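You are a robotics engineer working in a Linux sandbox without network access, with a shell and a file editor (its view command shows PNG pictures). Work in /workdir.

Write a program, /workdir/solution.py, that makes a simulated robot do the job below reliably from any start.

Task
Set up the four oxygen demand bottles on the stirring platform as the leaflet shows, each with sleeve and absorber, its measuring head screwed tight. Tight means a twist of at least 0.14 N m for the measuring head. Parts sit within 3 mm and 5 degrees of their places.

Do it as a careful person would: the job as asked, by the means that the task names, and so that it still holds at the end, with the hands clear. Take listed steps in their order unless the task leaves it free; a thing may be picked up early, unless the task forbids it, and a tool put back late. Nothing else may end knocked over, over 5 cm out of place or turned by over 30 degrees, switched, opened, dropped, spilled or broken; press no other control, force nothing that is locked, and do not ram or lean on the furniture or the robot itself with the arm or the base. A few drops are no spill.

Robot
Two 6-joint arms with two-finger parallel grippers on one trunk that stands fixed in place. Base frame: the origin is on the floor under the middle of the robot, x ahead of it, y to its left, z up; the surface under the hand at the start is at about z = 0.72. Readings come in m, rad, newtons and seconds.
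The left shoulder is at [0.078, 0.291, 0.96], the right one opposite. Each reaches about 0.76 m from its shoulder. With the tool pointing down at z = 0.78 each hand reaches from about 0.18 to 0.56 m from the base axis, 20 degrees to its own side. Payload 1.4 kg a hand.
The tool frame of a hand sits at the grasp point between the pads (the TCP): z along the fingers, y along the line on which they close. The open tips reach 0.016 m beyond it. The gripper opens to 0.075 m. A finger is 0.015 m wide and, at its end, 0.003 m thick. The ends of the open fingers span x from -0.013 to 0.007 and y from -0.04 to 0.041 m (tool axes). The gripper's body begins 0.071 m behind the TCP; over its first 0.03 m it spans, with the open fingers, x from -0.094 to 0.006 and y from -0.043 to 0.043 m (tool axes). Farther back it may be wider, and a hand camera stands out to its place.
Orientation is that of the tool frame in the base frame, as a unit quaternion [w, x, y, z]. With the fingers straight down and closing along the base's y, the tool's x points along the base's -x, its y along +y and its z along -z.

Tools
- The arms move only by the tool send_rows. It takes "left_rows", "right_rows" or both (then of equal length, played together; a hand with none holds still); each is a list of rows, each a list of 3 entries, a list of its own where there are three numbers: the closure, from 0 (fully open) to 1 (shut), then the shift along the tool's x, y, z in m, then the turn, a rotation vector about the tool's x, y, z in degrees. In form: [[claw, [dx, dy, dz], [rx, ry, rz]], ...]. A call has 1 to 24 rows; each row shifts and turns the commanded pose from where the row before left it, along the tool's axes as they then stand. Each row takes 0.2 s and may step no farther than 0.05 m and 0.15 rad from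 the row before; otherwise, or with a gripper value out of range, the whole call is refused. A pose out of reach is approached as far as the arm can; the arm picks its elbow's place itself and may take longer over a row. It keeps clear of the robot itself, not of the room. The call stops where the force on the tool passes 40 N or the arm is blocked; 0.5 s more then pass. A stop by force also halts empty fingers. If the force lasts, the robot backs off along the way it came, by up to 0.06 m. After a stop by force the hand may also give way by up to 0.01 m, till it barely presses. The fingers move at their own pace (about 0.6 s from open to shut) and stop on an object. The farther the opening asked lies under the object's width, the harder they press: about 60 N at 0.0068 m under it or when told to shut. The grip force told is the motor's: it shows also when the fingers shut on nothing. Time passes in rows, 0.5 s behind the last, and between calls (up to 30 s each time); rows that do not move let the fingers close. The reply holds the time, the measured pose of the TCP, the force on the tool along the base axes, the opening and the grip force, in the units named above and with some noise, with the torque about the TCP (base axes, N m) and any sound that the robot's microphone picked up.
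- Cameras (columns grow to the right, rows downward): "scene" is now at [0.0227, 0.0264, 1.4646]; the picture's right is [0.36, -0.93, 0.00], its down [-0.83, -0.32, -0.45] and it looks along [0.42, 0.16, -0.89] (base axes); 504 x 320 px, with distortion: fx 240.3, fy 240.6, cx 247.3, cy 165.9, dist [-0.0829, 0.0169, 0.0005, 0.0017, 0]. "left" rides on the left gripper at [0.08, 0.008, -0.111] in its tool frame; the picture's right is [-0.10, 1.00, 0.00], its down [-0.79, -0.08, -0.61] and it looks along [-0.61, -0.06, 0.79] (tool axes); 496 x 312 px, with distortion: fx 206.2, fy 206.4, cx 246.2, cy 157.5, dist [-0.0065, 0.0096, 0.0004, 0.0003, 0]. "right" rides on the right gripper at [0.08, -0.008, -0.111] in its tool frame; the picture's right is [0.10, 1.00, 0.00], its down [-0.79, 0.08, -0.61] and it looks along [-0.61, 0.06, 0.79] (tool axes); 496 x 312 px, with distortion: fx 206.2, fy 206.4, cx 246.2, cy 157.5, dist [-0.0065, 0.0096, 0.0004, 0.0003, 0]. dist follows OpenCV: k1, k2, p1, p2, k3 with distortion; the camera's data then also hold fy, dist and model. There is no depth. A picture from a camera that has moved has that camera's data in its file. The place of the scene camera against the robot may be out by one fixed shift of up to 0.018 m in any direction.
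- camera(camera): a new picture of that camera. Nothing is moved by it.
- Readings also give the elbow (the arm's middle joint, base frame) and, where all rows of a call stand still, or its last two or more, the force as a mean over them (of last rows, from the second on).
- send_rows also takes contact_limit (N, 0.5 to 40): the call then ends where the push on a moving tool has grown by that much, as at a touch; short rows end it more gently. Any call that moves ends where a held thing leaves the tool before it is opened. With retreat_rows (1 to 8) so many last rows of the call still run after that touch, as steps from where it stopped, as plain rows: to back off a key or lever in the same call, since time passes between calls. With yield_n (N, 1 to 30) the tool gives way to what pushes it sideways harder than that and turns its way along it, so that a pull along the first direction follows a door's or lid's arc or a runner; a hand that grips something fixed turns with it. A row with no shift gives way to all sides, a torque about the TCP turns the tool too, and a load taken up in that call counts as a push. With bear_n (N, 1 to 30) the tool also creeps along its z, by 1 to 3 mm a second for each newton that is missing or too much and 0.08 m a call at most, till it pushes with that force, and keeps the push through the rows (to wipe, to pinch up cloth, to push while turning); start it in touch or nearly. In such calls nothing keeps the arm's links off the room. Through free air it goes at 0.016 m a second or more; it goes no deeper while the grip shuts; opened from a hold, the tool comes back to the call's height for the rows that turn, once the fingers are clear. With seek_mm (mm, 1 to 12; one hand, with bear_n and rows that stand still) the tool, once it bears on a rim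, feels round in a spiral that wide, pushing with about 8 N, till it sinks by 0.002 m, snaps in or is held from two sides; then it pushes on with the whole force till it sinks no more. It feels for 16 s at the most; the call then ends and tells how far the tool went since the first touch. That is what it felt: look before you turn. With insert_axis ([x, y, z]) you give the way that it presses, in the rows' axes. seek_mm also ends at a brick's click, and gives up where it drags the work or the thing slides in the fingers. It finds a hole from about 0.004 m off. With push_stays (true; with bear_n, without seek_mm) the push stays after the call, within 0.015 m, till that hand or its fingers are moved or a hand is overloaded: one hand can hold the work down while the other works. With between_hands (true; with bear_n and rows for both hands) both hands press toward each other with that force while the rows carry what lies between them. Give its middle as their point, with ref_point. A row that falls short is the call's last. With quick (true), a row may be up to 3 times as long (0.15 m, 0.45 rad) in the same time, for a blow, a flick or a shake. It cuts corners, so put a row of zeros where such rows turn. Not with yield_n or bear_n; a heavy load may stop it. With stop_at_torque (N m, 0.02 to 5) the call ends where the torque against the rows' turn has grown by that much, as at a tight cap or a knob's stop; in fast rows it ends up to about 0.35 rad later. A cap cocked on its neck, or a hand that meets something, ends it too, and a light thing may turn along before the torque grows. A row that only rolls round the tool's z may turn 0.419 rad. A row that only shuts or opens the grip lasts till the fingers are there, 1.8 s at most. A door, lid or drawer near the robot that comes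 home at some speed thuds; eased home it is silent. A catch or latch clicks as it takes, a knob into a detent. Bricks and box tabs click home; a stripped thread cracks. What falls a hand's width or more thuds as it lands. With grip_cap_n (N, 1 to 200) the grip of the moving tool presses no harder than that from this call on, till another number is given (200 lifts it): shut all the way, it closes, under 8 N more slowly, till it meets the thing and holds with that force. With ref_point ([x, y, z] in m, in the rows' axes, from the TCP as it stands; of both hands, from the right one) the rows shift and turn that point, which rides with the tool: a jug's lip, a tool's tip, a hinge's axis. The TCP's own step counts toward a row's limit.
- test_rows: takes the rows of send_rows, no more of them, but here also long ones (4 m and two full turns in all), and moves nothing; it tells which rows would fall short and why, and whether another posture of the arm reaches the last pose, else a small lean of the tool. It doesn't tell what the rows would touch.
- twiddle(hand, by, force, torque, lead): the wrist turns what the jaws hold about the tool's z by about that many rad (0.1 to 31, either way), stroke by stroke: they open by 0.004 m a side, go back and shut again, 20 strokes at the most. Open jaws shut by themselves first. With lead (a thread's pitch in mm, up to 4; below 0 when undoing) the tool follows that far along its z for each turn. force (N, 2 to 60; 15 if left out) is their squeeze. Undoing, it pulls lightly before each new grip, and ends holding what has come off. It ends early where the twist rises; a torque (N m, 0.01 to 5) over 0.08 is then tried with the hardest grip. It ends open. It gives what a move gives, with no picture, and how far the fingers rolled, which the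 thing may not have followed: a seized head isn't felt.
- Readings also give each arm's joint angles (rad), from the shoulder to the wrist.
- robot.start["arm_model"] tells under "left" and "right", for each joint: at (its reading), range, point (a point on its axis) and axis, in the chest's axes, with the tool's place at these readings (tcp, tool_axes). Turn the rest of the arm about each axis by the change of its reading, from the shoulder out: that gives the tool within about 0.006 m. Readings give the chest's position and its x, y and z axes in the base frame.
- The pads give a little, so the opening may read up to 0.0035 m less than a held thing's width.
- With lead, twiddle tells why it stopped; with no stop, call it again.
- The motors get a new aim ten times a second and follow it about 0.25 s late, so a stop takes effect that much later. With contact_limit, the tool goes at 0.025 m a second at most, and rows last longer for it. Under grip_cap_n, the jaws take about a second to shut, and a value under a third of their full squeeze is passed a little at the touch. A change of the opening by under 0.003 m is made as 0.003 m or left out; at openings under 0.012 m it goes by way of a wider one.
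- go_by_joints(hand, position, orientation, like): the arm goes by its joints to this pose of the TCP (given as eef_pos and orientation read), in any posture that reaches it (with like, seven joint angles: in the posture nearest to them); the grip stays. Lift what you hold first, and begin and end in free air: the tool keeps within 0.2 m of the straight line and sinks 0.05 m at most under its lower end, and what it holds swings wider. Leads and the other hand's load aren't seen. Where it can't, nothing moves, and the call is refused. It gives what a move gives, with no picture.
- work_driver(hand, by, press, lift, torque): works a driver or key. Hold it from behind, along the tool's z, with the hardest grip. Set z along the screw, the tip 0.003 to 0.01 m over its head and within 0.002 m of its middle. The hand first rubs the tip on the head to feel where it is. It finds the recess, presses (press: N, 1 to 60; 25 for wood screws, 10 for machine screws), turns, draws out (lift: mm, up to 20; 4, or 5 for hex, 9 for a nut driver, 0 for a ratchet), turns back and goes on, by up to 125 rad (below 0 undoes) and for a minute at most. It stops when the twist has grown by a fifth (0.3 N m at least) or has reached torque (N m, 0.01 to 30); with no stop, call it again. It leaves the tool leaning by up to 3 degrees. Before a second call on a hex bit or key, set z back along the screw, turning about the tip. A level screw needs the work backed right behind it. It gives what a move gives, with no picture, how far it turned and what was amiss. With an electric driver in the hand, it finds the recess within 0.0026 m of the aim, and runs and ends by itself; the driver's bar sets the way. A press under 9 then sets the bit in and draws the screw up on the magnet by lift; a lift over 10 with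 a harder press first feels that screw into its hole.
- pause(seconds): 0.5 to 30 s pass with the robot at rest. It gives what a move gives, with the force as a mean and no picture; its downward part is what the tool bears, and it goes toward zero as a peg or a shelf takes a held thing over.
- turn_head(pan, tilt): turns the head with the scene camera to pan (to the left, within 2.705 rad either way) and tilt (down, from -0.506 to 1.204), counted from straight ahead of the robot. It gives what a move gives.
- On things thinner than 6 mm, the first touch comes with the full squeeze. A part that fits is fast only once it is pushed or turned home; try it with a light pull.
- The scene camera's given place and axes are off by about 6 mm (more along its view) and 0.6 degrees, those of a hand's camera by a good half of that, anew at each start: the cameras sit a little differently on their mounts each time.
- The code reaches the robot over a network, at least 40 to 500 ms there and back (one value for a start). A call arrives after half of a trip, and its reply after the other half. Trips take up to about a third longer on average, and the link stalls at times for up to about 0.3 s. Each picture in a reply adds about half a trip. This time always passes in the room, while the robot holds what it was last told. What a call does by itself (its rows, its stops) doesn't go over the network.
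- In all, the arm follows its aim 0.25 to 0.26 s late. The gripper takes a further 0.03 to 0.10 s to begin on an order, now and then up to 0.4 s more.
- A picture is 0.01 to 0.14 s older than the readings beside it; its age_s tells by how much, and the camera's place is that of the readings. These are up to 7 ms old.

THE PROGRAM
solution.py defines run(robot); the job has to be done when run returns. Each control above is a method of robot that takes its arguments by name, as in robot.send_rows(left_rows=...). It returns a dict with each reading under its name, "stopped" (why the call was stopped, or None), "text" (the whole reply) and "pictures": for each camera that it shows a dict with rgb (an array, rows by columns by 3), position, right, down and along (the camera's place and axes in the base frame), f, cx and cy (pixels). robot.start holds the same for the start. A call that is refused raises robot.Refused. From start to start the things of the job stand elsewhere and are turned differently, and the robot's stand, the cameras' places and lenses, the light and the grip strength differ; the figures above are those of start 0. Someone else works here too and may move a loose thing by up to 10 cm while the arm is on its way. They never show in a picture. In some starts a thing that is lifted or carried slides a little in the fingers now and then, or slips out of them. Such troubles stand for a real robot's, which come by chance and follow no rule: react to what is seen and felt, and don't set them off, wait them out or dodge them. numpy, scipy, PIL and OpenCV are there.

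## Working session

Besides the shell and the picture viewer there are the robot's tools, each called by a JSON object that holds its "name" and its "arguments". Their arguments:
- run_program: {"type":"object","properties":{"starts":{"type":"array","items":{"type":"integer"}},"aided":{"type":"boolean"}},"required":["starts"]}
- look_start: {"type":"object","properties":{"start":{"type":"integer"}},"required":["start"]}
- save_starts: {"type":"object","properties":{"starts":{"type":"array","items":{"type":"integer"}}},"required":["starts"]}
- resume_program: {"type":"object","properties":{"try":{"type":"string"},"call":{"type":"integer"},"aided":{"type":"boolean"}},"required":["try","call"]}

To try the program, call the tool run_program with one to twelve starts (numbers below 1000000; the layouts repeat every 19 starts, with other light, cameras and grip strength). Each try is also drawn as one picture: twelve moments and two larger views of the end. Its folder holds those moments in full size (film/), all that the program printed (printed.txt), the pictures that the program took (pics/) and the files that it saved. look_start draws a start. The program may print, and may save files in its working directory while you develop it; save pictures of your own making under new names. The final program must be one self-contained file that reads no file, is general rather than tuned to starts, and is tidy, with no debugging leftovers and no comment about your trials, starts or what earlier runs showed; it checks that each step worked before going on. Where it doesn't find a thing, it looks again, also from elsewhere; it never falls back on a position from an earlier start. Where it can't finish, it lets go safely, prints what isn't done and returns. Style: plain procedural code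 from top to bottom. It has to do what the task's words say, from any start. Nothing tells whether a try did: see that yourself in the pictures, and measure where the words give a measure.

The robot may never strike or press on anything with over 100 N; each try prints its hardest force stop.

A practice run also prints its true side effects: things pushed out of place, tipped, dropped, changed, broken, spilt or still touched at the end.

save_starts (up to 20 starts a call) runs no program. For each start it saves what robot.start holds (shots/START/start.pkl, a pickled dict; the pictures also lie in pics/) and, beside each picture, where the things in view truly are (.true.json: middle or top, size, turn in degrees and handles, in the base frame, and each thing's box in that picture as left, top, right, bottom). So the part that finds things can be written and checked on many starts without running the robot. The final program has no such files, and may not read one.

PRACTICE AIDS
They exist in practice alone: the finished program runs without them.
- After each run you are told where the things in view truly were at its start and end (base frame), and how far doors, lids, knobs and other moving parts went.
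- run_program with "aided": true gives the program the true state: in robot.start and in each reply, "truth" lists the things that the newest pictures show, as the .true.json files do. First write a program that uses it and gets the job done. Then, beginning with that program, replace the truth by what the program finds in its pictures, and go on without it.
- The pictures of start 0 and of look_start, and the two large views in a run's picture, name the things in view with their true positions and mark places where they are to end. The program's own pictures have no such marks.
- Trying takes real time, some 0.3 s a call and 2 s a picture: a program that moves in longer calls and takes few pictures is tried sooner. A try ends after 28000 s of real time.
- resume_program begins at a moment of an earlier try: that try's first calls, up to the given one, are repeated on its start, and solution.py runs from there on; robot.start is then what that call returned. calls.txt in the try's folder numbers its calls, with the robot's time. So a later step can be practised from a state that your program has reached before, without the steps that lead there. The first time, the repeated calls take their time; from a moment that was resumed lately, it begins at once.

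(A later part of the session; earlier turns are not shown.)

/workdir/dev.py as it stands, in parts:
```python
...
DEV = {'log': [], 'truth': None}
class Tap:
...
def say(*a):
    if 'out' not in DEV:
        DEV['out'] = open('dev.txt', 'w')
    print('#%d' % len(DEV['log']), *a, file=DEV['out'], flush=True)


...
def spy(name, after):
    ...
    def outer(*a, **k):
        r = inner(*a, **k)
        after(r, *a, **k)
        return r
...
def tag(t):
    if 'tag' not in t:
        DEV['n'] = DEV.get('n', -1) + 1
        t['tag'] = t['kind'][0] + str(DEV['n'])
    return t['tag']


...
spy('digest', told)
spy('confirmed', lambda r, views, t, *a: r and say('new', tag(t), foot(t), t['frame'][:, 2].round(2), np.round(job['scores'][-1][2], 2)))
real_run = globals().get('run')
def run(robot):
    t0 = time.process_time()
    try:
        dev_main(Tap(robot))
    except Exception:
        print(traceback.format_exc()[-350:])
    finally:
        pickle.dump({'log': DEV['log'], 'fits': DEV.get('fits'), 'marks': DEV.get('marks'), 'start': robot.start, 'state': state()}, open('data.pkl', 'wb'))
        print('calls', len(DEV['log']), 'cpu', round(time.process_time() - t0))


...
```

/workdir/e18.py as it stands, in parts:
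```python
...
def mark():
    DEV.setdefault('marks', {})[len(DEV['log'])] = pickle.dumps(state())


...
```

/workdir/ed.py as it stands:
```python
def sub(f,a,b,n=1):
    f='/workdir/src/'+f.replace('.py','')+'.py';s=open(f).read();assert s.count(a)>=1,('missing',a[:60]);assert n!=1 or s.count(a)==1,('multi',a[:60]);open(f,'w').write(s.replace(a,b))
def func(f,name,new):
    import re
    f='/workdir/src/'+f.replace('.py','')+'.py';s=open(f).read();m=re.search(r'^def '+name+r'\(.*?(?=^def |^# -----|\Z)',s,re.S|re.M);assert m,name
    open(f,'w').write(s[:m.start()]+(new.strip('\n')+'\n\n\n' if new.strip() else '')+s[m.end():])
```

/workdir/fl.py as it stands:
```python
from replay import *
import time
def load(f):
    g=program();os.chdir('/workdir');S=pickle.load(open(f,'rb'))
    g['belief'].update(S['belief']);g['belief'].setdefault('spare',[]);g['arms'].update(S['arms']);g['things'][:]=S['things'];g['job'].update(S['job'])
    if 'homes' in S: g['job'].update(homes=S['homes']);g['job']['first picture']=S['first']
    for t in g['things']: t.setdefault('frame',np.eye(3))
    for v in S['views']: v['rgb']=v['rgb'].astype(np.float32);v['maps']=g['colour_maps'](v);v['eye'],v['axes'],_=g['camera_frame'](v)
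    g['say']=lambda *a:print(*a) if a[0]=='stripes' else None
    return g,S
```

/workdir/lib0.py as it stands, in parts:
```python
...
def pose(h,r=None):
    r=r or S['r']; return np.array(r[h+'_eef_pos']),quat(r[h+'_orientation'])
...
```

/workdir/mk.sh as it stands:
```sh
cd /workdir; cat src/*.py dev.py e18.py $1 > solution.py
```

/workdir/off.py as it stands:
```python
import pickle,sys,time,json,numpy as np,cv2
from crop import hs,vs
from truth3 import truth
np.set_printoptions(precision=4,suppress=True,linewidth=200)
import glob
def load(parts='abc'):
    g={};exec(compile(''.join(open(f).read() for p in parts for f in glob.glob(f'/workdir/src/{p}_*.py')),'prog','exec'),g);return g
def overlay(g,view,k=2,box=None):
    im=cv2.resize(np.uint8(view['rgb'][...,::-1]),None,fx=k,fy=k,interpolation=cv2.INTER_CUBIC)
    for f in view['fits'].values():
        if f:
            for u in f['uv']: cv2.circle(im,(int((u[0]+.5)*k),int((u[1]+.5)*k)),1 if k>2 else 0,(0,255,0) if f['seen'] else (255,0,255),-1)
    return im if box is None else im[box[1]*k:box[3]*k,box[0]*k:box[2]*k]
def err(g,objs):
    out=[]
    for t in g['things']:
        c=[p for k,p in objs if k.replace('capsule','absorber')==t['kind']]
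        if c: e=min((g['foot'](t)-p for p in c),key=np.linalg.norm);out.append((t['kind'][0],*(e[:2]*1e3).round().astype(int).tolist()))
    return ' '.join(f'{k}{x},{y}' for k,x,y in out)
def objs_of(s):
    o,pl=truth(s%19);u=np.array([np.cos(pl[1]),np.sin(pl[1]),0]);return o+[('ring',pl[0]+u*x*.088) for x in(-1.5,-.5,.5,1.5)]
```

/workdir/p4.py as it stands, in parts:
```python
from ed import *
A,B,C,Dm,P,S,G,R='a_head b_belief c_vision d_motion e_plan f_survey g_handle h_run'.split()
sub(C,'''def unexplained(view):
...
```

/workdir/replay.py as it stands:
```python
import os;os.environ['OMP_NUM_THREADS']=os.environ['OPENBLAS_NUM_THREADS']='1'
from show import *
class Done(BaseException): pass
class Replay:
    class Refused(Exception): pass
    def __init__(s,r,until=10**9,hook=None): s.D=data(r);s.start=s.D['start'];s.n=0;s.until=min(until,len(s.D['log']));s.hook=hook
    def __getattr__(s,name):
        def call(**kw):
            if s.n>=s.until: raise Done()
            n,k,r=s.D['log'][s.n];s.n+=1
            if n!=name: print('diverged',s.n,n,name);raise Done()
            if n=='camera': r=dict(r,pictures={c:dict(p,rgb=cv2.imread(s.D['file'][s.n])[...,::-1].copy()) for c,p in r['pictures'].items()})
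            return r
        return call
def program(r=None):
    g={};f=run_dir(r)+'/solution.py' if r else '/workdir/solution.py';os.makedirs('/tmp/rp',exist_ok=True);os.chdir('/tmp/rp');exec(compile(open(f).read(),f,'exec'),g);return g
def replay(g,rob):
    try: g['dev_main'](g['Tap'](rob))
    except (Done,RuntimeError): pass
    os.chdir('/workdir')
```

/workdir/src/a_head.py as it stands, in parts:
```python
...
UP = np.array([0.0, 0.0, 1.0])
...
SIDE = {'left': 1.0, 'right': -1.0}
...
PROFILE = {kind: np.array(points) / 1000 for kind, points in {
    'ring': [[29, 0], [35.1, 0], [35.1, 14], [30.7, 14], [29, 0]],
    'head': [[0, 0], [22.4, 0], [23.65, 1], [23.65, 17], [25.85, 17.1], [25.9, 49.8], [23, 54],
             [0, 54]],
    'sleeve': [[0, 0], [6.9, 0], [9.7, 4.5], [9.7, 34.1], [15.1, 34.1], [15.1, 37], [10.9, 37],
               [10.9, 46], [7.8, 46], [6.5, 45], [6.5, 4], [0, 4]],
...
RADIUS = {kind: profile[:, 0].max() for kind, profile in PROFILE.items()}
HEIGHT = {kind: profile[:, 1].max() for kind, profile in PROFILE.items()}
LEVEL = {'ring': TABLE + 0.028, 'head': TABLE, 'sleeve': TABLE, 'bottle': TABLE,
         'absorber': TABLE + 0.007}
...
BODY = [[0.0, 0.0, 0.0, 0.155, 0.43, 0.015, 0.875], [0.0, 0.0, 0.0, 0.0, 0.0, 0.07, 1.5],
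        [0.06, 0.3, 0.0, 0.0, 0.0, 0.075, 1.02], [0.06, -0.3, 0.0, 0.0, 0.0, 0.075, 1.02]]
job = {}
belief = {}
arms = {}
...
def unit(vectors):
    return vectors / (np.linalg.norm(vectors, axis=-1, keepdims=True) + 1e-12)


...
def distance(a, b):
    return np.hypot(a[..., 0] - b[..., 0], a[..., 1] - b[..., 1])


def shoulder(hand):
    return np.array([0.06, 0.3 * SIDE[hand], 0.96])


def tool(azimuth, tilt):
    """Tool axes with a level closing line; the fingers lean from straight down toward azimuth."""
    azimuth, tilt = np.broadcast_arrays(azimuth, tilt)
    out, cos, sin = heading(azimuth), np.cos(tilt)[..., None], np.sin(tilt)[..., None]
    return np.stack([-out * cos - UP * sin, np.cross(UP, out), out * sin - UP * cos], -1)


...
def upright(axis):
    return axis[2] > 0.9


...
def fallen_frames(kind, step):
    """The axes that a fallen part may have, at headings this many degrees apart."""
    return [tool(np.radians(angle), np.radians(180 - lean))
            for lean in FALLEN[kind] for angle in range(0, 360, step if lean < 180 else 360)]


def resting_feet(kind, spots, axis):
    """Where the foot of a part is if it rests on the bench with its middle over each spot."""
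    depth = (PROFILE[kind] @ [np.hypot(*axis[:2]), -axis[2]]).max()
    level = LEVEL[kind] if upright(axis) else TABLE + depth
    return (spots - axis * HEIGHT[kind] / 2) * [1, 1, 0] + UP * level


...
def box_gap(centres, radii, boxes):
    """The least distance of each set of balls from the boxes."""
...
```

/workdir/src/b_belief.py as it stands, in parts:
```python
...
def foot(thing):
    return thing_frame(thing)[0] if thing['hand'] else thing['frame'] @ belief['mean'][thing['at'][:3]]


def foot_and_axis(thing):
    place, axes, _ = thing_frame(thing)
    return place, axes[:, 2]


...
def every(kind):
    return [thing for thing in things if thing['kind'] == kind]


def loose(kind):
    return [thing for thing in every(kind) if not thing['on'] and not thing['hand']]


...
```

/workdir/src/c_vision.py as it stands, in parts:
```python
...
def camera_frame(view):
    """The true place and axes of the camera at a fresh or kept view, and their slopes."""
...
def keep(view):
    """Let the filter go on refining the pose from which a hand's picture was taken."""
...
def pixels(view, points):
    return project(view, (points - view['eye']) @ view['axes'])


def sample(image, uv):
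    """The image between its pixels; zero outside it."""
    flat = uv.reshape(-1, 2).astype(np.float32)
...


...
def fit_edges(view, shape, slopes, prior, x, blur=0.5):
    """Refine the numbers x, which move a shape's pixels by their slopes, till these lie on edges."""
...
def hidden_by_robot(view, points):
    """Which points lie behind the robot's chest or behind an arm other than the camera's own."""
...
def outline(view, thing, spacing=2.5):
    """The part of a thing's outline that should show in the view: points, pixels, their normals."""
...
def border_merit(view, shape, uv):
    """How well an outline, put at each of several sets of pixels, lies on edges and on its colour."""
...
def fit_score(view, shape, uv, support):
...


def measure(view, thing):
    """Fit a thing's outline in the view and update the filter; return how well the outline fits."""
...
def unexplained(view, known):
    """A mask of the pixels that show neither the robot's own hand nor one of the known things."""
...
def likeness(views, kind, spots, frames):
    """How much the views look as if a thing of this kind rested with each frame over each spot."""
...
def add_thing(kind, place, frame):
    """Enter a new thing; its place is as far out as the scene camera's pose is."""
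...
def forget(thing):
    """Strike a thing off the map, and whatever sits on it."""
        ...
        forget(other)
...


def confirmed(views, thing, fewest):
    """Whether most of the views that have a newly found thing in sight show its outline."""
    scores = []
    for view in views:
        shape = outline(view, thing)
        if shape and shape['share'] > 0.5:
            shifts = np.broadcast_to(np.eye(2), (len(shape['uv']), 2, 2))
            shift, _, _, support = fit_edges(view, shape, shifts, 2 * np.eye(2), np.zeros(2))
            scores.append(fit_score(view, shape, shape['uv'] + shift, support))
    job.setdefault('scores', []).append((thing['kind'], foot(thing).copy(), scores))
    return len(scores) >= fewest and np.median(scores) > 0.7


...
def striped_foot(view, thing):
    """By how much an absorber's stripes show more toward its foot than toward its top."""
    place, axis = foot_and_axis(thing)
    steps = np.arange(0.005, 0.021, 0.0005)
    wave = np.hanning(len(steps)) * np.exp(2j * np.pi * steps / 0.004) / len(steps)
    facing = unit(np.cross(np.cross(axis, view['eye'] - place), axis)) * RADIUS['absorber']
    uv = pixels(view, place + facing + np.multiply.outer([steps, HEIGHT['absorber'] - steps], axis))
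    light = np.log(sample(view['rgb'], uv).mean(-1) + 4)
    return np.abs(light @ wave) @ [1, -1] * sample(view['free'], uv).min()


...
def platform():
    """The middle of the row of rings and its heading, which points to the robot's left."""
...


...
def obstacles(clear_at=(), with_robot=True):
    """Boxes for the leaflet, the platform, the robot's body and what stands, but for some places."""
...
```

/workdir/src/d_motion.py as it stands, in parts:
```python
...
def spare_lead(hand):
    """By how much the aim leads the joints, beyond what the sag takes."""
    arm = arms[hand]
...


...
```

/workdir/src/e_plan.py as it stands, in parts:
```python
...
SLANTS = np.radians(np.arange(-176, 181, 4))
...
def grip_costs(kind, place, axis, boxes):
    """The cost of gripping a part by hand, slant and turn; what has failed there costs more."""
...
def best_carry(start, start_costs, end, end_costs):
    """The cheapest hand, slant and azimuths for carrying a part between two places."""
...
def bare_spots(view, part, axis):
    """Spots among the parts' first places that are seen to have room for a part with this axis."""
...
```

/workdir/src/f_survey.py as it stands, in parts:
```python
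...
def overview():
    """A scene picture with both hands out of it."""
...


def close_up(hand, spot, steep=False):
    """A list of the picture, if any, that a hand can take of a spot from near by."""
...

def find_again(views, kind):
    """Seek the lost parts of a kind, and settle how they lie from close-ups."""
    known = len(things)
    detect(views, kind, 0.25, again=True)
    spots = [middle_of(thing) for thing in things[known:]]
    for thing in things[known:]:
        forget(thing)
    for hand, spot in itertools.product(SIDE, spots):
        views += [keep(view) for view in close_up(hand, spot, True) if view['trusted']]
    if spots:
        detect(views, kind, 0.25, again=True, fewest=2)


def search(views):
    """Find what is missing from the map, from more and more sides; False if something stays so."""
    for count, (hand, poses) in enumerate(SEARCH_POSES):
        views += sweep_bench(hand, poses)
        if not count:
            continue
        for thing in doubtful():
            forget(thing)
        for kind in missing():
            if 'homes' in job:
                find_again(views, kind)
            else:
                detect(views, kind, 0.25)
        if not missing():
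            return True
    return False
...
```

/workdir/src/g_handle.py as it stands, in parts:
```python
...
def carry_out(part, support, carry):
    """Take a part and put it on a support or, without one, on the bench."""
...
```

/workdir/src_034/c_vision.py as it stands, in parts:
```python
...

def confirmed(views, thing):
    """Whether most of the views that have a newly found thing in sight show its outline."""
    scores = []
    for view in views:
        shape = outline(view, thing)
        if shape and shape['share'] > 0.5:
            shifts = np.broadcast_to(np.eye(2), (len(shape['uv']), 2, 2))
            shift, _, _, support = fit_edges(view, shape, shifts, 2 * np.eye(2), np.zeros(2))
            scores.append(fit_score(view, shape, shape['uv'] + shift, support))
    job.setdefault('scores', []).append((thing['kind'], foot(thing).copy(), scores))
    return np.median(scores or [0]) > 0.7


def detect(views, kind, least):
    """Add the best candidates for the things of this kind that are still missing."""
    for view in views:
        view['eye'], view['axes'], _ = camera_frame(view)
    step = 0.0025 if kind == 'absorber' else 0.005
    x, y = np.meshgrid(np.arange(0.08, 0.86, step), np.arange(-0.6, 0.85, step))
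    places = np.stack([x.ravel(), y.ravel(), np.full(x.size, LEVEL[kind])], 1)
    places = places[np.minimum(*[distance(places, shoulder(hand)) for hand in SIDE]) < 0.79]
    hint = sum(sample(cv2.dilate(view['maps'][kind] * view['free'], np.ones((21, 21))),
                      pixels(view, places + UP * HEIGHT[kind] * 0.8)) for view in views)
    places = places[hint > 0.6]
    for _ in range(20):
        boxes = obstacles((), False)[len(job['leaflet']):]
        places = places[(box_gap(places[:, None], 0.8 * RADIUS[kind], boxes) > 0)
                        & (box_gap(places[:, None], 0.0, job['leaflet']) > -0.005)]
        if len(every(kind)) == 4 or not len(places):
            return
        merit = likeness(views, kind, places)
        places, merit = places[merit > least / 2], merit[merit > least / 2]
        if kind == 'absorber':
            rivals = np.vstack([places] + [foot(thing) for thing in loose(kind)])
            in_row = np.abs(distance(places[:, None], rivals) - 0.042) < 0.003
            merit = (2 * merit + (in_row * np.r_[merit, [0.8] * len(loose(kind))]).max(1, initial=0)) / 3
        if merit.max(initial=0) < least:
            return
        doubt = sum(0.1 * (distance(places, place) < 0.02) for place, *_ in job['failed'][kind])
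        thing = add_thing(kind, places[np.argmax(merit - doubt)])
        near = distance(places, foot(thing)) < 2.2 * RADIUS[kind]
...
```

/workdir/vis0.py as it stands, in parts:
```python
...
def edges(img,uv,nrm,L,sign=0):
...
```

```bash
cd /workdir && python3 - <<'E'
from ed import *
sub('c_vision',"""    steps = np.arange(0.005, 0.021, 0.0005)
    wave = np.hanning(len(steps)) * np.exp(2j * np.pi * steps / 0.004) / len(steps)
""","""    steps = np.arange(0.007, 0.017, 0.0005)
""")
sub('c_vision',"""    return np.abs(light @ wave) @ [1, -1] * sample(view['free'], uv).min()""","""    return light.mean(1) @ [-1, 1] * sample(view['free'], uv).min()""")
E
sh mk.sh; python3 t44.py fall/*absorber_2.pkl 2>&1 | grep -v "0.752" | cut -c1-120
```

```text
stripes [ -93.  -46. -107.   -0.  -37.  -53.  -57.  -34.  -68.  -45.  -70.]
stripes [ 93.  46. 106.   1.  36.  54.  57.  33.  67.  44.  68.]
fall/037_start2012_297_absorber_2.pkl 19
 truth (0.496, -0.194, 0.726) 90
  2.77 [ 0.502 -0.195  0.726] [ 0.17  0.98 -0.  ] [-0.19 -0.98] mean 1.05 med 1.06 [1.11 0.99 1.06 0.91 1.   1.04 1.07 1
  2.70 [ 0.502 -0.195  0.726] [-0.17 -0.98 -0.  ] [-0.19 -0.98] mean 1.04 med 1.06 [1.12 0.99 1.04 0.91 1.01 1.06 1.07 1
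  t 1.6
stripes [ -89.  -46. -103.   -1.  -34.  -52.  -55.  -30.  -67.  -43.  -68.   -0.  -60.  -64.]
stripes [ 90.  46. 104.   2.  34.  52.  55.  30.  67.  43.  68.   0.  60.  66.]
fall/037_start2012_316_absorber_2.pkl 25
 truth (0.496, -0.194, 0.726) 90
  2.79 [ 0.502 -0.195  0.726] [ 0.17  0.98 -0.  ] [-0.19 -0.98] mean 1.04 med 1.05 [1.11 0.99 1.06 0.91 1.   1.04 1.08 1
  2.70 [ 0.502 -0.196  0.726] [-0.17 -0.98 -0.  ] [-0.19 -0.98] mean 1.05 med 1.06 [1.13 0.99 1.04 0.91 1.01 1.05 1.07 1
  t 1.9
stripes [26. 96. 39. 27. 28. 26. 44. 45. -4.]
stripes [-27. -95. -42. -24. -26. -48. -41. -43.   5.]
fall/037_start2021_309_absorber_2.pkl 15
 truth (0.394, -0.23, 0.726) 90
  2.41 [ 0.39  -0.232  0.726] [ 0.77 -0.64 -0.  ] [ 0.72 -0.69] mean 0.99 med 1.02 [1.04 0.93 1.09 1.   1.04 1.03 0.94 1
  2.34 [ 0.391 -0.232  0.726] [-0.64  0.77 -0.  ] [ 0.72 -0.69] mean 0.95 med 0.97 [1.04 0.94 0.99 0.97 1.02 1.04 0.84 0
  t 1.2
stripes [ 237.  -35. -501.  -27.]
stripes [-134.  -11.    2.  247.]
stripes [-100.   28.  729. -165.]
stripes [-170.   88.  453.   26.]
stripes [ -7. -49. -59. -97. -88.]
stripes [ 9. 49. 57. 98. 93.]
fall/038_start2021_564_absorber_2.pkl 11
  0.90 [0.251 0.112 0.726] [-0.34 -0.94 -0.  ] [-0.24 -0.97] mean 0.42 med 0.37 [0.71 0.34 0.22 0.4 ]
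  0.84 [0.247 0.098 0.726] [ 0.64 -0.77 -0.  ] [ 0.59 -0.81] mean 0.36 med 0.31 [0.62 0.2  0.31 0.32]
  0.84 [0.245 0.12  0.726] [-0.64  0.77 -0.  ] [-0.64  0.77] mean 0.40 med 0.39 [0.61 0.4  0.22 0.38]
  0.82 [0.251 0.111 0.726] [ 0.17  0.98 -0.  ] [-0.19 -0.98] mean 0.42 med 0.41 [0.7  0.39 0.16 0.42]
  t 0.9
 truth (0.277, -0.089, 0.726) 90
  2.41 [ 0.272 -0.089  0.726] [ 0.77 -0.64 -0.  ] [-0.82  0.57] mean 0.97 med 0.96 [1.08 0.99 0.96 0.94 0.87]
  2.39 [ 0.272 -0.089  0.726] [-0.77  0.64 -0.  ] [-0.82  0.58] mean 1.00 med 0.98 [1.08 0.94 0.95 1.04 0.98]
  t 0.9
```

```bash
cd /workdir && grep -n "def detect" -A42 src_034/c_vision.py; ls t*.py | tr '\n' ' '; ls shots | wc -l
```

```text
484:def detect(views, kind, least):
485-    """Add the best candidates for the things of this kind that are still missing."""
486-    for view in views:
487-        view['eye'], view['axes'], _ = camera_frame(view)
488-    step = 0.0025 if kind == 'absorber' else 0.005
489-    x, y = np.meshgrid(np.arange(0.08, 0.86, step), np.arange(-0.6, 0.85, step))
490-    places = np.stack([x.ravel(), y.ravel(), np.full(x.size, LEVEL[kind])], 1)
491-    places = places[np.minimum(*[distance(places, shoulder(hand)) for hand in SIDE]) < 0.79]
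492-    hint = sum(sample(cv2.dilate(view['maps'][kind] * view['free'], np.ones((21, 21))),
493-                      pixels(view, places + UP * HEIGHT[kind] * 0.8)) for view in views)
494-    places = places[hint > 0.6]
495-    for _ in range(20):
496-        boxes = obstacles((), False)[len(job['leaflet']):]
497-        places = places[(box_gap(places[:, None], 0.8 * RADIUS[kind], boxes) > 0)
498-                        & (box_gap(places[:, None], 0.0, job['leaflet']) > -0.005)]
499-        if len(every(kind)) == 4 or not len(places):
500-            return
501-        merit = likeness(views, kind, places)
502-        places, merit = places[merit > least / 2], merit[merit > least / 2]
503-        if kind == 'absorber':
504-            rivals = np.vstack([places] + [foot(thing) for thing in loose(kind)])
505-            in_row = np.abs(distance(places[:, None], rivals) - 0.042) < 0.003
506-            merit = (2 * merit + (in_row * np.r_[merit, [0.8] * len(loose(kind))]).max(1, initial=0)) / 3
507-        if merit.max(initial=0) < least:
508-            return
509-        doubt = sum(0.1 * (distance(places, place) < 0.02) for place, *_ in job['failed'][kind])
510-        thing = add_thing(kind, places[np.argmax(merit - doubt)])
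511-        near = distance(places, foot(thing)) < 2.2 * RADIUS[kind]
512-        moves = places[near] - foot(thing)
513-        shapes = [(view, outline(view, thing)) for view in views]
514-        borders = [border_merit(view, shape, pixels(view, shape['points'] + moves[:, None]))
515-                   for view, shape in shapes if shape]
516-        merit = merit[near] + 2 * sum(borders) / max(len(borders), 1)
517-        belief['mean'][thing['at'][:3]] += moves[merit.argmax()]
518-        if not confirmed(views, thing):
519-            places = places[~near | (distance(places, foot(thing)) > 0.03)]
520-            forget(thing)
521-
522-
523-def platform():
524-    """The middle of the row of rings and its heading, which points to the robot's left."""
525-    places = np.array([foot(ring) for ring in every('ring')])
526-    along = np.linalg.svd(places - places.mean(0))[2][0]
t1.py t10.py t11.py t12.py t13.py t14.py t15.py t16.py t17.py t18.py t19.py t2.py t20.py t21.py t22.py t23.py t24.py t25.py t26.py t27.py t28.py t29.py t3.py t30.py t31.py t32.py t33.py t34.py t35.py t36.py t37.py t38.py t39.py t4.py t40.py t41.py t42.py t43.py t44.py t5.py t6.py t7.py t8.py t9.py tape.py tr.py truth3.py 39
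```

```bash
cd /workdir && python3 - <<'E'
from ed import *
import re
s=open('src/c_vision.py').read()
a=s.index('def confirmed(');b=s.index('def platform():')
s=s[:a]+'''def confirmed(views, thing):
    """Whether most of the views that have a newly found thing in sight show its outline."""
    scores = []
    for view in views:
        shape = outline(view, thing)
        if shape and shape['share'] > 0.5:
            shifts = np.broadcast_to(np.eye(2), (len(shape['uv']), 2, 2))
            shift, _, _, support = fit_edges(view, shape, shifts, 2 * np.eye(2), np.zeros(2))
            scores.append(fit_score(view, shape, shape['uv'] + shift, support))
    return bool(scores) and np.median(scores) > 0.7


def likely_spots(views, kind, cues):
    """The spots within reach near which some view has one of these colours at its height."""
    step = 0.0025 if kind == 'absorber' else 0.005
    x, y = np.meshgrid(np.arange(0.08, 0.86, step), np.arange(-0.6, 0.85, step))
    spots = np.stack([x.ravel(), y.ravel(), np.full(x.size, LEVEL[kind])], 1)
    spots = spots[np.minimum(*[distance(spots, shoulder(hand)) for hand in SIDE]) < 0.79]
    hint = 0
    for view, (colour, height) in itertools.product(views, cues):
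        view['eye'], view['axes'], _ = camera_frame(view)
        near = cv2.dilate(view['maps'][colour] * view['free'], np.ones((21, 21)))
        hint += sample(near, pixels(view, spots + UP * height))
    return spots[hint > 0.6]


def untaken(kind, spots):
    """Which spots neither the leaflet nor a known thing takes up."""
    boxes = obstacles((), False)[len(job['leaflet']):]
    return ((box_gap(spots[:, None], 0.8 * RADIUS[kind], boxes) > 0)
            & (box_gap(spots[:, None], 0.0, job['leaflet']) > -0.005))


def best_foot(views, kind, spots, frame, merit):
    """The merit and the foot with which a thing over one of the spots lies best on the edges."""
    feet = resting_feet(kind, spots, frame[:, 2])
    thing = add_thing(kind, feet[merit.argmax()], frame)
    shifts = feet[:, None] - foot(thing)
    borders = [border_merit(view, shape, pixels(view, shape['points'] + shifts))
               for view in views if (shape := outline(view, thing))]
    forget(thing)
    merit = merit + 2 * sum(borders) / max(len(borders), 1)
    return merit.max(), feet[merit.argmax()]


def detect(views, kind, least):
    """Add the best candidates for the missing things of a kind, which stand upright."""
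    spots = likely_spots(views, kind, [(kind, 0.8 * HEIGHT[kind])])
    for _ in range(20):
        spots = spots[untaken(kind, spots)]
        if len(every(kind)) == 4 or not len(spots):
            return
        merit = likeness(views, kind, spots, [np.eye(3)])[0]
        spots, merit = spots[merit > least / 2], merit[merit > least / 2]
        if kind == 'absorber':
            rivals = np.vstack([spots] + [foot(thing) for thing in loose(kind)])
            in_row = np.abs(distance(spots[:, None], rivals) - 0.042) < 0.003
            backing = (in_row * np.r_[merit, [0.8] * len(loose(kind))]).max(1, initial=0)
            merit = (2 * merit + backing) / 3
        if merit.max(initial=0) < least:
            return
        near = distance(spots, spots[merit.argmax()]) < 2.2 * RADIUS[kind]
        place = best_foot(views, kind, spots[near], np.eye(3), merit[near])[1]
        thing = add_thing(kind, place, np.eye(3))
        if not confirmed(views, thing):
            spots = spots[~near | (distance(spots, place) > 0.03)]
            forget(thing)


def unchanged(spots):
    """Which spots held no part at the start, and are seen from the head to look as they did then."""
    view, points = job['overview'], spots + UP * 0.015
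    change = cv2.GaussianBlur(np.log((view['rgb'] + 10) / (job['first picture'] + 10)), (0, 0), 1.2)
    change = np.maximum(np.abs(change).max(2), 1 - unexplained(view, things))
    calm = np.float32(cv2.dilate(change, np.ones((7, 7))) < 0.1)
    return ((sample(calm, pixels(view, points)) > 0.5) & ~hidden_by_robot(view, points)
            & (distance(spots[:, None], job['homes']).min(1) > 0.03))


def darker_at_foot(view, absorber):
    """Whether an absorber looks darker toward its foot, where its stripes are, than toward its top."""
    place, axis = foot_and_axis(absorber)
    steps = np.arange(0.007, 0.017, 0.0005)
    facing = unit(np.cross(np.cross(axis, view['eye'] - place), axis)) * RADIUS['absorber']
    points = place + facing + np.multiply.outer([steps, HEIGHT['absorber'] - steps], axis)
    return np.less(*sample(view['rgb'], pixels(view, points)).mean((1, 2)))


def trial(views, kind, place, frame):
    """Fit a thing near this pose to all the views, but leave the filter; its score and its pose."""
    thing = add_thing(kind, place, frame)
    before = belief['mean'].copy(), belief['cov'].copy()
    fits = [(view, fit) for view in views if (fit := measure(view, thing)) and fit['share'] > 0.5]
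    place, axis = foot_and_axis(thing)
    if kind == 'absorber' and not upright(axis):
        if sum(darker_at_foot(view, thing) - 0.5 for view, fit in fits if fit['seen']) < 0:
            place, axis = place + axis * HEIGHT[kind], -axis
    belief['mean'], belief['cov'] = before
    forget(thing)
    for view in views:
        view['eye'], view['axes'], _ = camera_frame(view)
    if abs(axis[2]) < 0.9:
        frame = tool(np.arctan2(axis[1], axis[0]), np.arccos(-frame[2, 2]))
    return sum(fit['score'] for _, fit in fits) / (len(fits) + 0.25), place, frame


def best_fit(views, kind, spots):
    """The score, foot and frame with which a thing over these spots, upright or fallen, fits best."""
    frames = [np.eye(3)] + fallen_frames(kind, 10)
    merits = likeness(views, kind, spots, frames)
    options = [(*best_foot(views, kind, spots, frame, merit), frame) for frame, merit in zip(frames, merits)
               if merit.max() > 0.6 * merits.max() or abs(frame[2, 2]) > 0.9]
    trials = []
    for _, place, frame in sorted(options, key=lambda option: -option[0]):
        fresh = all(frame[:, 2] @ other[:, 2] < 0.8 for _, _, other in trials)
        if fresh and len(trials) < 3 or abs(frame[2, 2]) > 0.9:
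            trials.append(trial(views, kind, place, frame))
    return max(trials, key=lambda option: option[0])


'''+s[b:]
open('src/c_vision.py','w').write(s)
func('f_survey','find_again','''def find_again(views, kind):
    """Seek the lost parts of a kind, which may have fallen; close-ups settle how they lie."""
    cues = [(kind, 0.8 * HEIGHT[kind]), ('collar' if kind == 'head' else kind, RADIUS[kind])]
    spots = likely_spots(views, kind, cues)
    spots, merit = spots[~unchanged(spots) & (box_gap(spots[:, None], 0.0, BODY) > 0)], None
    for _ in range(8):
        if merit is None:
            spots = spots[untaken(kind, spots)]
            if len(every(kind)) == 4 or not len(spots):
                return
            merit = likeness(views, kind, spots, [np.eye(3)] + fallen_frames(kind, 20)).max(0)
            spots, merit = spots[merit > 0.1], merit[merit > 0.1]
        if merit.max(initial=0) < 0.2:
            return
        spot = spots[merit.argmax()]
        near = distance(spots, spot) < 2.2 * RADIUS[kind]
        score, place, frame = best_fit(views, kind, spots[near])
        if score > 0.5:
            middle = place + frame[:, 2] * HEIGHT[kind] / 2
            for hand in SIDE:
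                views += [keep(view) for view in close_up(hand, middle, True) if view['trusted']]
            score, place, frame = best_fit(views, kind, spots[near])
        if score > 0.68:
            add_thing(kind, place, frame)
            merit = None
        else:
            merit[near] = 0
''')
s=open('dev.py').read()
s=s.replace("""spy('confirmed', lambda r, views, t, *a: r and say('new', tag(t), foot(t), t['frame'][:, 2].round(2), np.round(job['scores'][-1][2], 2)))""",
"""spy('confirmed', lambda r, views, t, *a: r and say('new', tag(t), foot(t)))
spy('best_fit', lambda r, views, kind, spots: say('fit', kind, round(r[0], 2), (r[1] + r[2][:, 2] * HEIGHT[kind] / 2).round(3), r[2][:, 2].round(2)))
spy('go_home', lambda r, hand: len(DEV['log']) > 6 and say('HOME', hand))
spy('park', lambda r, hand: DEV.setdefault('leads', []).append((len(DEV['log']), hand, spare_lead(hand) - arms[hand]['bias'])))""")
s=s.replace("'marks': DEV.get('marks'),","'marks': DEV.get('marks'), 'leads': DEV.get('leads'),")
open('dev.py','w').write(s)
E
sh mk.sh; cat > t45.py <<'E'
from fl import *
def test(f):
    g,S=load(f);out=[f+' %d'%len(S['views'])];g['say']=lambda *a:out.append('   '+' '.join(map(str,a)));g['close_up']=lambda *a:[]
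    kind=S['kind'];name={'head':'measuring','absorber':'capsule'}.get(kind,kind)
    T={(round(t['centre'][0],2),round(t['centre'][1],2)):(t['centre'],t['tilt']) for t in S['truth'] or [] if name in t['name'] and all(np.hypot(*(g['middle_of'](x)[:2]-t['centre'][:2]))>0.03 for x in g['every'](kind))}
    t0=time.time();g['find_again'](S['views'],kind);out.append('  truth %s found %d t %.1f'%(list(T.values()),len(g['every'](kind)),time.time()-t0))
    print('\n'.join(dict.fromkeys(out)),flush=True)
if __name__=='__main__':
    from multiprocessing import Pool
    Pool(2).map(test,sys.argv[1:],1)
E
python3 t45.py fall/037_start2012_{259,271_s,281_b,289_a}*.pkl fall/037_start2021_{284,290_s,300_a,300_b}*.pkl fall/038*_1.pkl fallen_0*.pkl 2>&1 | cut -c1-190
```

```text
fall/037_start2012_271_sleeve_1.pkl 13
   fit sleeve 0.85 [0.212 0.073 0.743] [0. 0. 1.]
  truth [([0.206, 0.07, 0.743], 0)] found 4 t 2.6
fall/037_start2012_259_head_1.pkl 9
   fit head 0.92 [ 0.396 -0.125  0.746] [ 0.76 -0.65 -0.  ]
   fit head 0.99 [ 0.291 -0.097  0.746] [ 0.92  0.38 -0.  ]
  truth [([0.39, -0.125, 0.746], 90)] found 4 t 7.6
fall/037_start2012_281_bottle_1.pkl 15
   fit bottle 0.73 [0.499 0.544 0.747] [-0.35 -0.94 -0.  ]
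  truth [([0.489, 0.539, 0.748], 90)] found 4 t 6.9
fall/037_start2021_284_head_1.pkl 9
   fit head 0.74 [0.398 0.588 0.746] [-0.94  0.33 -0.  ]
   fit head 0.36 [ 0.155 -0.515  0.746] [ 0.17 -0.98 -0.  ]
   fit head 0.44 [0.238 0.485 0.746] [ 0.4   0.92 -0.  ]
   fit head 0.44 [0.246 0.489 0.747] [0. 0. 1.]
   fit head 0.83 [0.51  0.438 0.746] [-0.09 -1.   -0.  ]
  truth [([0.51, 0.435, 0.746], 90), ([0.398, 0.582, 0.745], 90)] found 4 t 9.1
fall/037_start2021_290_sleeve_1.pkl 11
   fit sleeve 0.94 [ 0.363 -0.145  0.732] [ 0.98 -0.1   0.17]
  truth [([0.367, -0.143, 0.733], 81)] found 4 t 3.4
fall/037_start2012_289_absorber_1.pkl 17
   fit absorber 1.02 [ 0.502 -0.196  0.726] [-0.19 -0.98 -0.  ]
  truth [([0.496, -0.194, 0.726], 90)] found 4 t 17.3
fall/037_start2021_300_bottle_1.pkl 13
   fit bottle 0.72 [0.253 0.476 0.747] [ 0.5  -0.87 -0.  ]
  truth [([0.255, 0.471, 0.747], 90)] found 4 t 4.8
fall/038_start2021_39_bottle_1.pkl 9
   fit bottle 0.87 [0.512 0.521 0.782] [0. 0. 1.]
  truth [([0.515, 0.518, 0.783], 2), ([0.514, 0.518, 0.782], 0)] found 4 t 2.4
fall/037_start2021_300_absorber_1.pkl 13
   fit absorber 0.97 [ 0.39  -0.232  0.726] [ 0.72 -0.69 -0.  ]
  truth [([0.394, -0.23, 0.726], 90)] found 4 t 19.5
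fall/038_start2021_556_absorber_1.pkl 9
   fit absorber 0.94 [ 0.272 -0.089  0.726] [-0.82  0.57 -0.  ]
  truth [([0.256, 0.127, 0.789], 1), ([0.277, -0.089, 0.726], 90)] found 4 t 10.7
fall/038_start2021_680_head_1.pkl 9
   fit head 0.78 [0.405 0.608 0.746] [-0.95  0.3  -0.  ]
  truth [([0.404, 0.591, 0.746], 89), ([0.401, 0.585, 0.745], 90), ([0.405, 0.595, 0.746], 90), ([0.409, 0.604, 0.746], 90)] found 4 t 4.3
fall/038_start2021_739_head_1.pkl 9
   fit head 0.77 [0.413 0.625 0.746] [-0.95  0.32 -0.  ]
  truth [([0.414, 0.614, 0.746], 89), ([0.415, 0.62, 0.746], 90), ([0.417, 0.622, 0.746], 90)] found 4 t 3.9
fallen_028_start2005_296.pkl 1
   fit sleeve 0.74 [0.301 0.347 0.732] [ 0.91 -0.38  0.17]
  truth [([0.3, 0.348, 0.733], 81)] found 4 t 0.3
fallen_030_start2008_1060.pkl 1
   fit head 0.39 [0.205 0.315 0.747] [ 0.  0. -1.]
   fit head 0.56 [ 0.449 -0.046  0.746] [-0.96  0.28 -0.  ]
   fit head 0.37 [ 0.13  -0.515  0.746] [-0.64 -0.77 -0.  ]
   fit head 0.35 [0.205 0.3   0.747] [ 0.  0. -1.]
   fit head 0.49 [0.27  0.13  0.747] [0. 0. 1.]
   fit head 0.47 [0.265 0.08  0.746] [ 0.94 -0.34 -0.  ]
   fit head 0.52 [0.237 0.025 0.747] [ 0.  0. -1.]
  truth [([0.453, -0.039, 0.747], 180)] found 3 t 1.2
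fallen_030_start2016_1240.pkl 1
   fit head 0.51 [ 0.618 -0.179  0.747] [0. 0. 1.]
   fit head 0.0 [ 0.18  -0.39   0.746] [ 0.94 -0.34 -0.  ]
   fit head 0.55 [ 0.673 -0.038  0.747] [0. 0. 1.]
   fit head 0.06 [ 0.18  -0.48   0.747] [0. 0. 1.]
   fit head 0.22 [0.305 0.325 0.747] [0. 0. 1.]
   fit head 0.57 [0.763 0.166 0.747] [0. 0. 1.]
   fit head 0.53 [0.754 0.003 0.747] [0. 0. 1.]
  truth [([0.626, -0.18, 0.747], 180)] found 3 t 1.6
fall/038_start2021_749_head_1.pkl 13
   fit head 0.84 [0.414 0.625 0.746] [-0.94  0.34 -0.  ]
  truth [([0.417, 0.622, 0.746], 90)] found 4 t 6.0
fallen_034_start2008_112.pkl 9
   fit bottle 0.95 [0.393 0.649 0.747] [ 0.71  0.7  -0.  ]
  truth [([0.394, 0.65, 0.748], 90)] found 4 t 3.4
fallen_034_start2019_510.pkl 9
   fit head 1.01 [ 0.457 -0.09   0.747] [0. 0. 1.]
  truth [([0.446, -0.099, 0.747], 0)] found 4 t 3.0
fallen_034_start2016_670.pkl 9
   fit absorber 0.0 [0.702 0.192 0.752] [0. 0. 1.]
   fit absorber 0.64 [0.738 0.113 0.726] [ 0.97  0.25 -0.  ]
   fit absorber 0.73 [0.72  0.113 0.726] [ 0.42  0.91 -0.  ]
  truth [([0.6, 0.018, 0.868], 0)] found 4 t 9.2
```

```bash
cd /workdir && python3 - <<'E'
from ed import *
sub('f_survey',"if score > 0.68:","if score > (0.8 if kind == 'absorber' else 0.68):")
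E
sh mk.sh; cat > t46.py <<'E'
from fl import *
g,S=load('fall/037_start2021_284_head_1.pkl');globals().update({k:v for k,v in g.items() if not k.startswith('__')})
job['failed']={k:[] for k in PROFILE}
down=fallen_frames('head',30)[-1]
for x,y in [(.25,-.1),(.35,-.25),(.45,-.04),(.5,-.2),(.62,-.18),(.68,0),(.6,-.35)]:
    sp=np.array([x,y,.72]);st=resting_feet('head',sp,down[:,2]);here=grip_costs('head',st,down[:,2],BODY)
    print((x,y),'down slants',[np.degrees(SLANTS[np.isfinite(h.min(-1))]).round().astype(int).tolist() for h in here])
    row=[]
    for fr in fallen_frames('head',30)[:-1]:
        p=resting_feet('head',np.array([.4,-.15,.72]),fr[:,2]);c=grip_costs('head',p,fr[:,2],BODY);b=best_carry(st,here,p,c);row.append('%.1f%s%d'%(b['cost'],b['hand'][0],np.degrees(b['slant'])) if np.isfinite(b['cost']) else '-')
    print('   ',row)
E
python3 t46.py
```

```text
(0.25, -0.1) down slants [[-176, -172, -168, -164, -160, -156, -152, -148, -144, -140, -136, -132, -128, -124, 136, 140, 144, 148, 152, 156, 160, 164, 168, 172, 176, 180], [-176, -172, -168, -164, -160, -156, -152, -148, -144, -140, -136, -132, -128, -124, 136, 140, 144, 148, 152, 156, 160, 164, 168, 172, 176, 180]]
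    ['3.1r140', '3.1r140', '3.0r140', '3.0r140', '3.3r-128', '4.3r-128', '-', '-', '3.4l-128', '3.4r-128', '3.3r-128', '3.0r140']
(0.35, -0.25) down slants [[-144, -140, -136, -132, -128, -124], [-176, -172, -168, -164, -160, -156, -152, -148, -144, -140, -136, -132, -128, -124, 136, 140, 144, 148, 152, 156, 160, 164, 168, 172, 176, 180]]
    ['3.1r140', '3.2r140', '3.1r140', '3.1r140', '3.2r-128', '4.2r-128', '-', '-', '3.3l-128', '3.4r-128', '3.2r-128', '3.1r140']
(0.45, -0.04) down slants [[-176, -172, -168, -164, -160, -156, -152, -148, -144, -140, -136, -132, -128, -124, 136, 140, 144, 148, 152, 156, 160, 164, 168, 172, 176, 180], [-176, -172, -168, -164, -160, -156, -152, -148, -144, -140, -136, -132, -128, -124, 136, 140, 144, 148, 152, 156, 160, 164, 168, 172, 176, 180]]
    ['3.8r140', '3.8r140', '3.7r140', '2.9r-128', '2.8r-128', '3.7r-128', '-', '-', '3.3l-128', '2.9r-128', '2.8r-128', '3.3r-128']
(0.5, -0.2) down slants [[-132, -128, -124], [-176, -172, -168, -164, -160, -156, -152, -148, -144, -140, -136, -132, -128, -124, 136, 140, 144, 148, 152, 156, 160, 164, 168, 172, 176, 180]]
    ['3.7r140', '3.8r140', '3.7r140', '2.9r-128', '2.8r-128', '3.7r-128', '-', '-', '3.3l-128', '2.9r-128', '2.8r-128', '3.3r-128']
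(0.62, -0.18) down slants [[], [-156, -152, -148, -144, -140, -136, -132, -128, -124]]
    ['-', '-', '-', '2.9r-128', '2.8r-128', '3.7r-128', '-', '-', '-', '2.9r-128', '2.8r-128', '3.3r-128']
(0.68, 0) down slants [[-124], [-128, -124]]
    ['-', '-', '-', '3.1r-128', '2.9r-128', '3.9r-128', '-', '-', '4.9l-124', '3.1r-128', '2.9r-128', '3.5r-128']
(0.6, -0.35) down slants [[], [-164, -160, -156, -152, -148, -144, -140, -136, -132, -128, -124, 136, 140, 144, 148, 152, 156, 160, 164, 168, 172, 176, 180]]
    ['4.1r140', '4.2r140', '4.1r140', '2.9r-128', '2.8r-128', '3.7r-128', '-', '-', '-', '2.9r-128', '2.8r-128', '3.3r-128']
```

```bash
cd /workdir && cat > e24.py <<'E'


def topple(part, frames, onward=None, rise=0.0):
    kind = part['kind']; start, axis = foot_and_axis(part)
    boxes = obstacles([start])
    here = grip_costs(kind, start, axis, boxes)
    view, options = overview(), []
    for frame in frames:
        spots = bare_spots(view, part, frame[:, 2])
        spots = spots[np.argsort(distance(spots, DEV['goal']))[:25]]
        for stop in resting_feet(kind, spots, frame[:, 2]) + UP * rise:
            there = grip_costs(kind, stop, frame[:, 2], boxes)
            c = dict(best_carry(start, here, stop, there), frame=frame)
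            if onward is not None and np.isfinite(c['cost']):
                end = resting_feet(kind, stop + frame[:, 2] * HEIGHT[kind] / 2, onward[:, 2])
                c['cost'] += best_carry(stop, there, end, grip_costs(kind, end, onward[:, 2], boxes))['cost']
            c['cost'] += 15 * distance(stop, DEV['goal'])
            options.append(c)
    best = min(options, key=lambda c: c['cost'], default={'cost': np.inf})
    ok = np.isfinite(best['cost']) and carry_out(part, None, best)
    say('TOPPLED', ok, kind, best.get('frame', np.eye(3))[:, 2].round(2), best['cost'])
    return ok


plain_fill = fill


def fill(kind):
    if kind == 'head' and not DEV.get('toppled'):
        DEV['toppled'] = True
        frames = fallen_frames('head', 30)
        for part in sorted(loose('head'), key=lambda t: distance(foot(t), np.array([0.4, -0.15, 0])))[:2]:
            DEV['goal'] = foot(part)
            for _ in range(2):
                if any(t is part for t in things) and upright(part['frame'][:, 2]):
                    topple(part, frames[:-1], frames[-1])
            for _ in range(2):
                if any(t is part for t in things) and abs(part['frame'][2, 2]) < 0.5:
                    topple(part, frames[-1:])
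        for t in [t for t in things if not upright(t['frame'][:, 2])]:
            forget(t)
        mark()
        print('marked', len(DEV['log']), end='; ')
        return
    return plain_fill(kind)


DEV['most'] = 7
E
sh mk.sh e24.py; timeout 500 python3 sim.py 3 2>&1 | tail -3; grep -E "TOPPLED|HOME|fit " /tmp/sim3/dev.txt | head
```

```text
calls 0 cpu 0
0 0 0 0 {} 0
#62 TOPPLED False head 90 2.1602478828356997 5.941526776963876
#90 TOPPLED False head 90 338.08984974081983 6.814408426108373
#122 TOPPLED False sleeve 80.5 352.24968459170054 5.019700644112272
#127 TOPPLED False bottle 90 357.97270439334 inf
#151 TOPPLED False bottle 90 336.3722119606938 6.233842535335592
#178 TOPPLED False absorber 90 85.12162875411506 2.461382338948014
#189 TOPPLED False head 180 0 5.797737781830812
```

```bash
cd /workdir && timeout 500 python3 sim.py 3 2>&1 | tail -12; grep -n "go_by_joints" -A8 sim.py | head -30
```

```text
== 3
^^^^^^^^^^^^^^^^^^^^^^^^^^^^
        orientation=np.roll(Rotation.from_matrix(axes).as_quat(), 1).tolist()))
        ^^^^^^^^^^^^^^^^^^^^^^^^^^^^^^^^^^^^^^^^^^^^^^^^^^^^^^^^^^^^^^^^^^^^^^
  File "/workdir/solution.py", line 2072, in call
    r = getattr(self.robot, name)(**kw)
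TypeError: Sim.go_by_joints() got an unexpected keyword argument 'like'

calls 0 cpu 0
0 0 0 0 {} 0
84:    def go_by_joints(s,hand,position,orientation): s.put(hand,np.array(position),Rot.from_quat(np.roll(orientation,-1)).as_matrix());return s.reply()
85-    def turn_head(s,pan,tilt):
86-        al=heading(np.float64(pan))*np.cos(tilt)-UP*np.sin(tilt);r=heading(np.float64(pan-np.pi/2));s.scene.update(along=al,right=r,down=np.cross(al,r));return s.reply()
87-    def pause(s,seconds): return s.reply()
88-    def camera(s,camera): s.calls+=1;return {'pictures':{camera:s.render(camera)},'text':'','stopped':None}
89-    def render(s,c):
90-        if c=='scene': p=dict(s.scene);E=np.array(p['position']);X=np.array([p['right'],p['down'],p['along']]).T
91-        else:
92-            p=dict(pickle.load(open('/workdir/shots/0/start.pkl','rb'))['pictures'][c]) if not hasattr(s,'pp') or c not in s.pp else dict(s.pp[c]);s.pp=getattr(s,'pp',{})|{c:p}
```

```bash
cd /workdir && sed -i 's/def go_by_joints(s,hand,position,orientation)/def go_by_joints(s,hand,position,orientation,like=None)/' sim.py && timeout 570 python3 sim.py 3 2>&1 | tail -8; grep -E "TOPPLED|HOME|fit " /tmp/sim3/dev.txt | head
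```

```text
== 3
recover h5 430; recover h5 436; recover h6 459; recover h6 467; recover h6 473; marked 473; search ['head'] 475; Not done: the head at [0.52 0.18] is not known to be tight; the head at [0.52 0.18] is no longer seen on its bottle; the head at [0.52 0.09] is not known to be tight; the head at [0.52 0.09] is no longer seen on its bottle; the head at [ 0.52 -0.08] is not known to be tight; the head at [ 0.52 -0.08] is no longer seen on its bottle; the head at [0.52 0.01] is not known to be tight
calls 1024 cpu 115
4 4 4 0 {'thing': (0.017, 945), 'body': (0.028, 679), 'table': (0.011, 417), 'arm': (0.018, 961)} 1389
#421 TOPPLED True head [ 0.  1. -0.] 5.473793236725817
#430 TOPPLED False head [ 0.  0. -1.] 3.677715876125724
#436 TOPPLED False head [ 0.  0. -1.] 5.1771458363930964
#459 TOPPLED False head [-0. -1. -0.] 8.510683110820484
#467 TOPPLED False head [ 0.  0. -1.] 6.4095339259283
#473 TOPPLED False head [ 0.  0. -1.] 7.908463385240365
#493 fit head 1.11 [ 0.534 -0.273  0.747] [0. 0. 1.]
#500 fit head 1.13 [ 0.534 -0.273  0.747] [0. 0. 1.]
#500 fit head 1.11 [ 0.396 -0.292  0.747] [0. 0. 1.]
#508 fit head 1.12 [ 0.396 -0.292  0.747] [0. 0. 1.]
```

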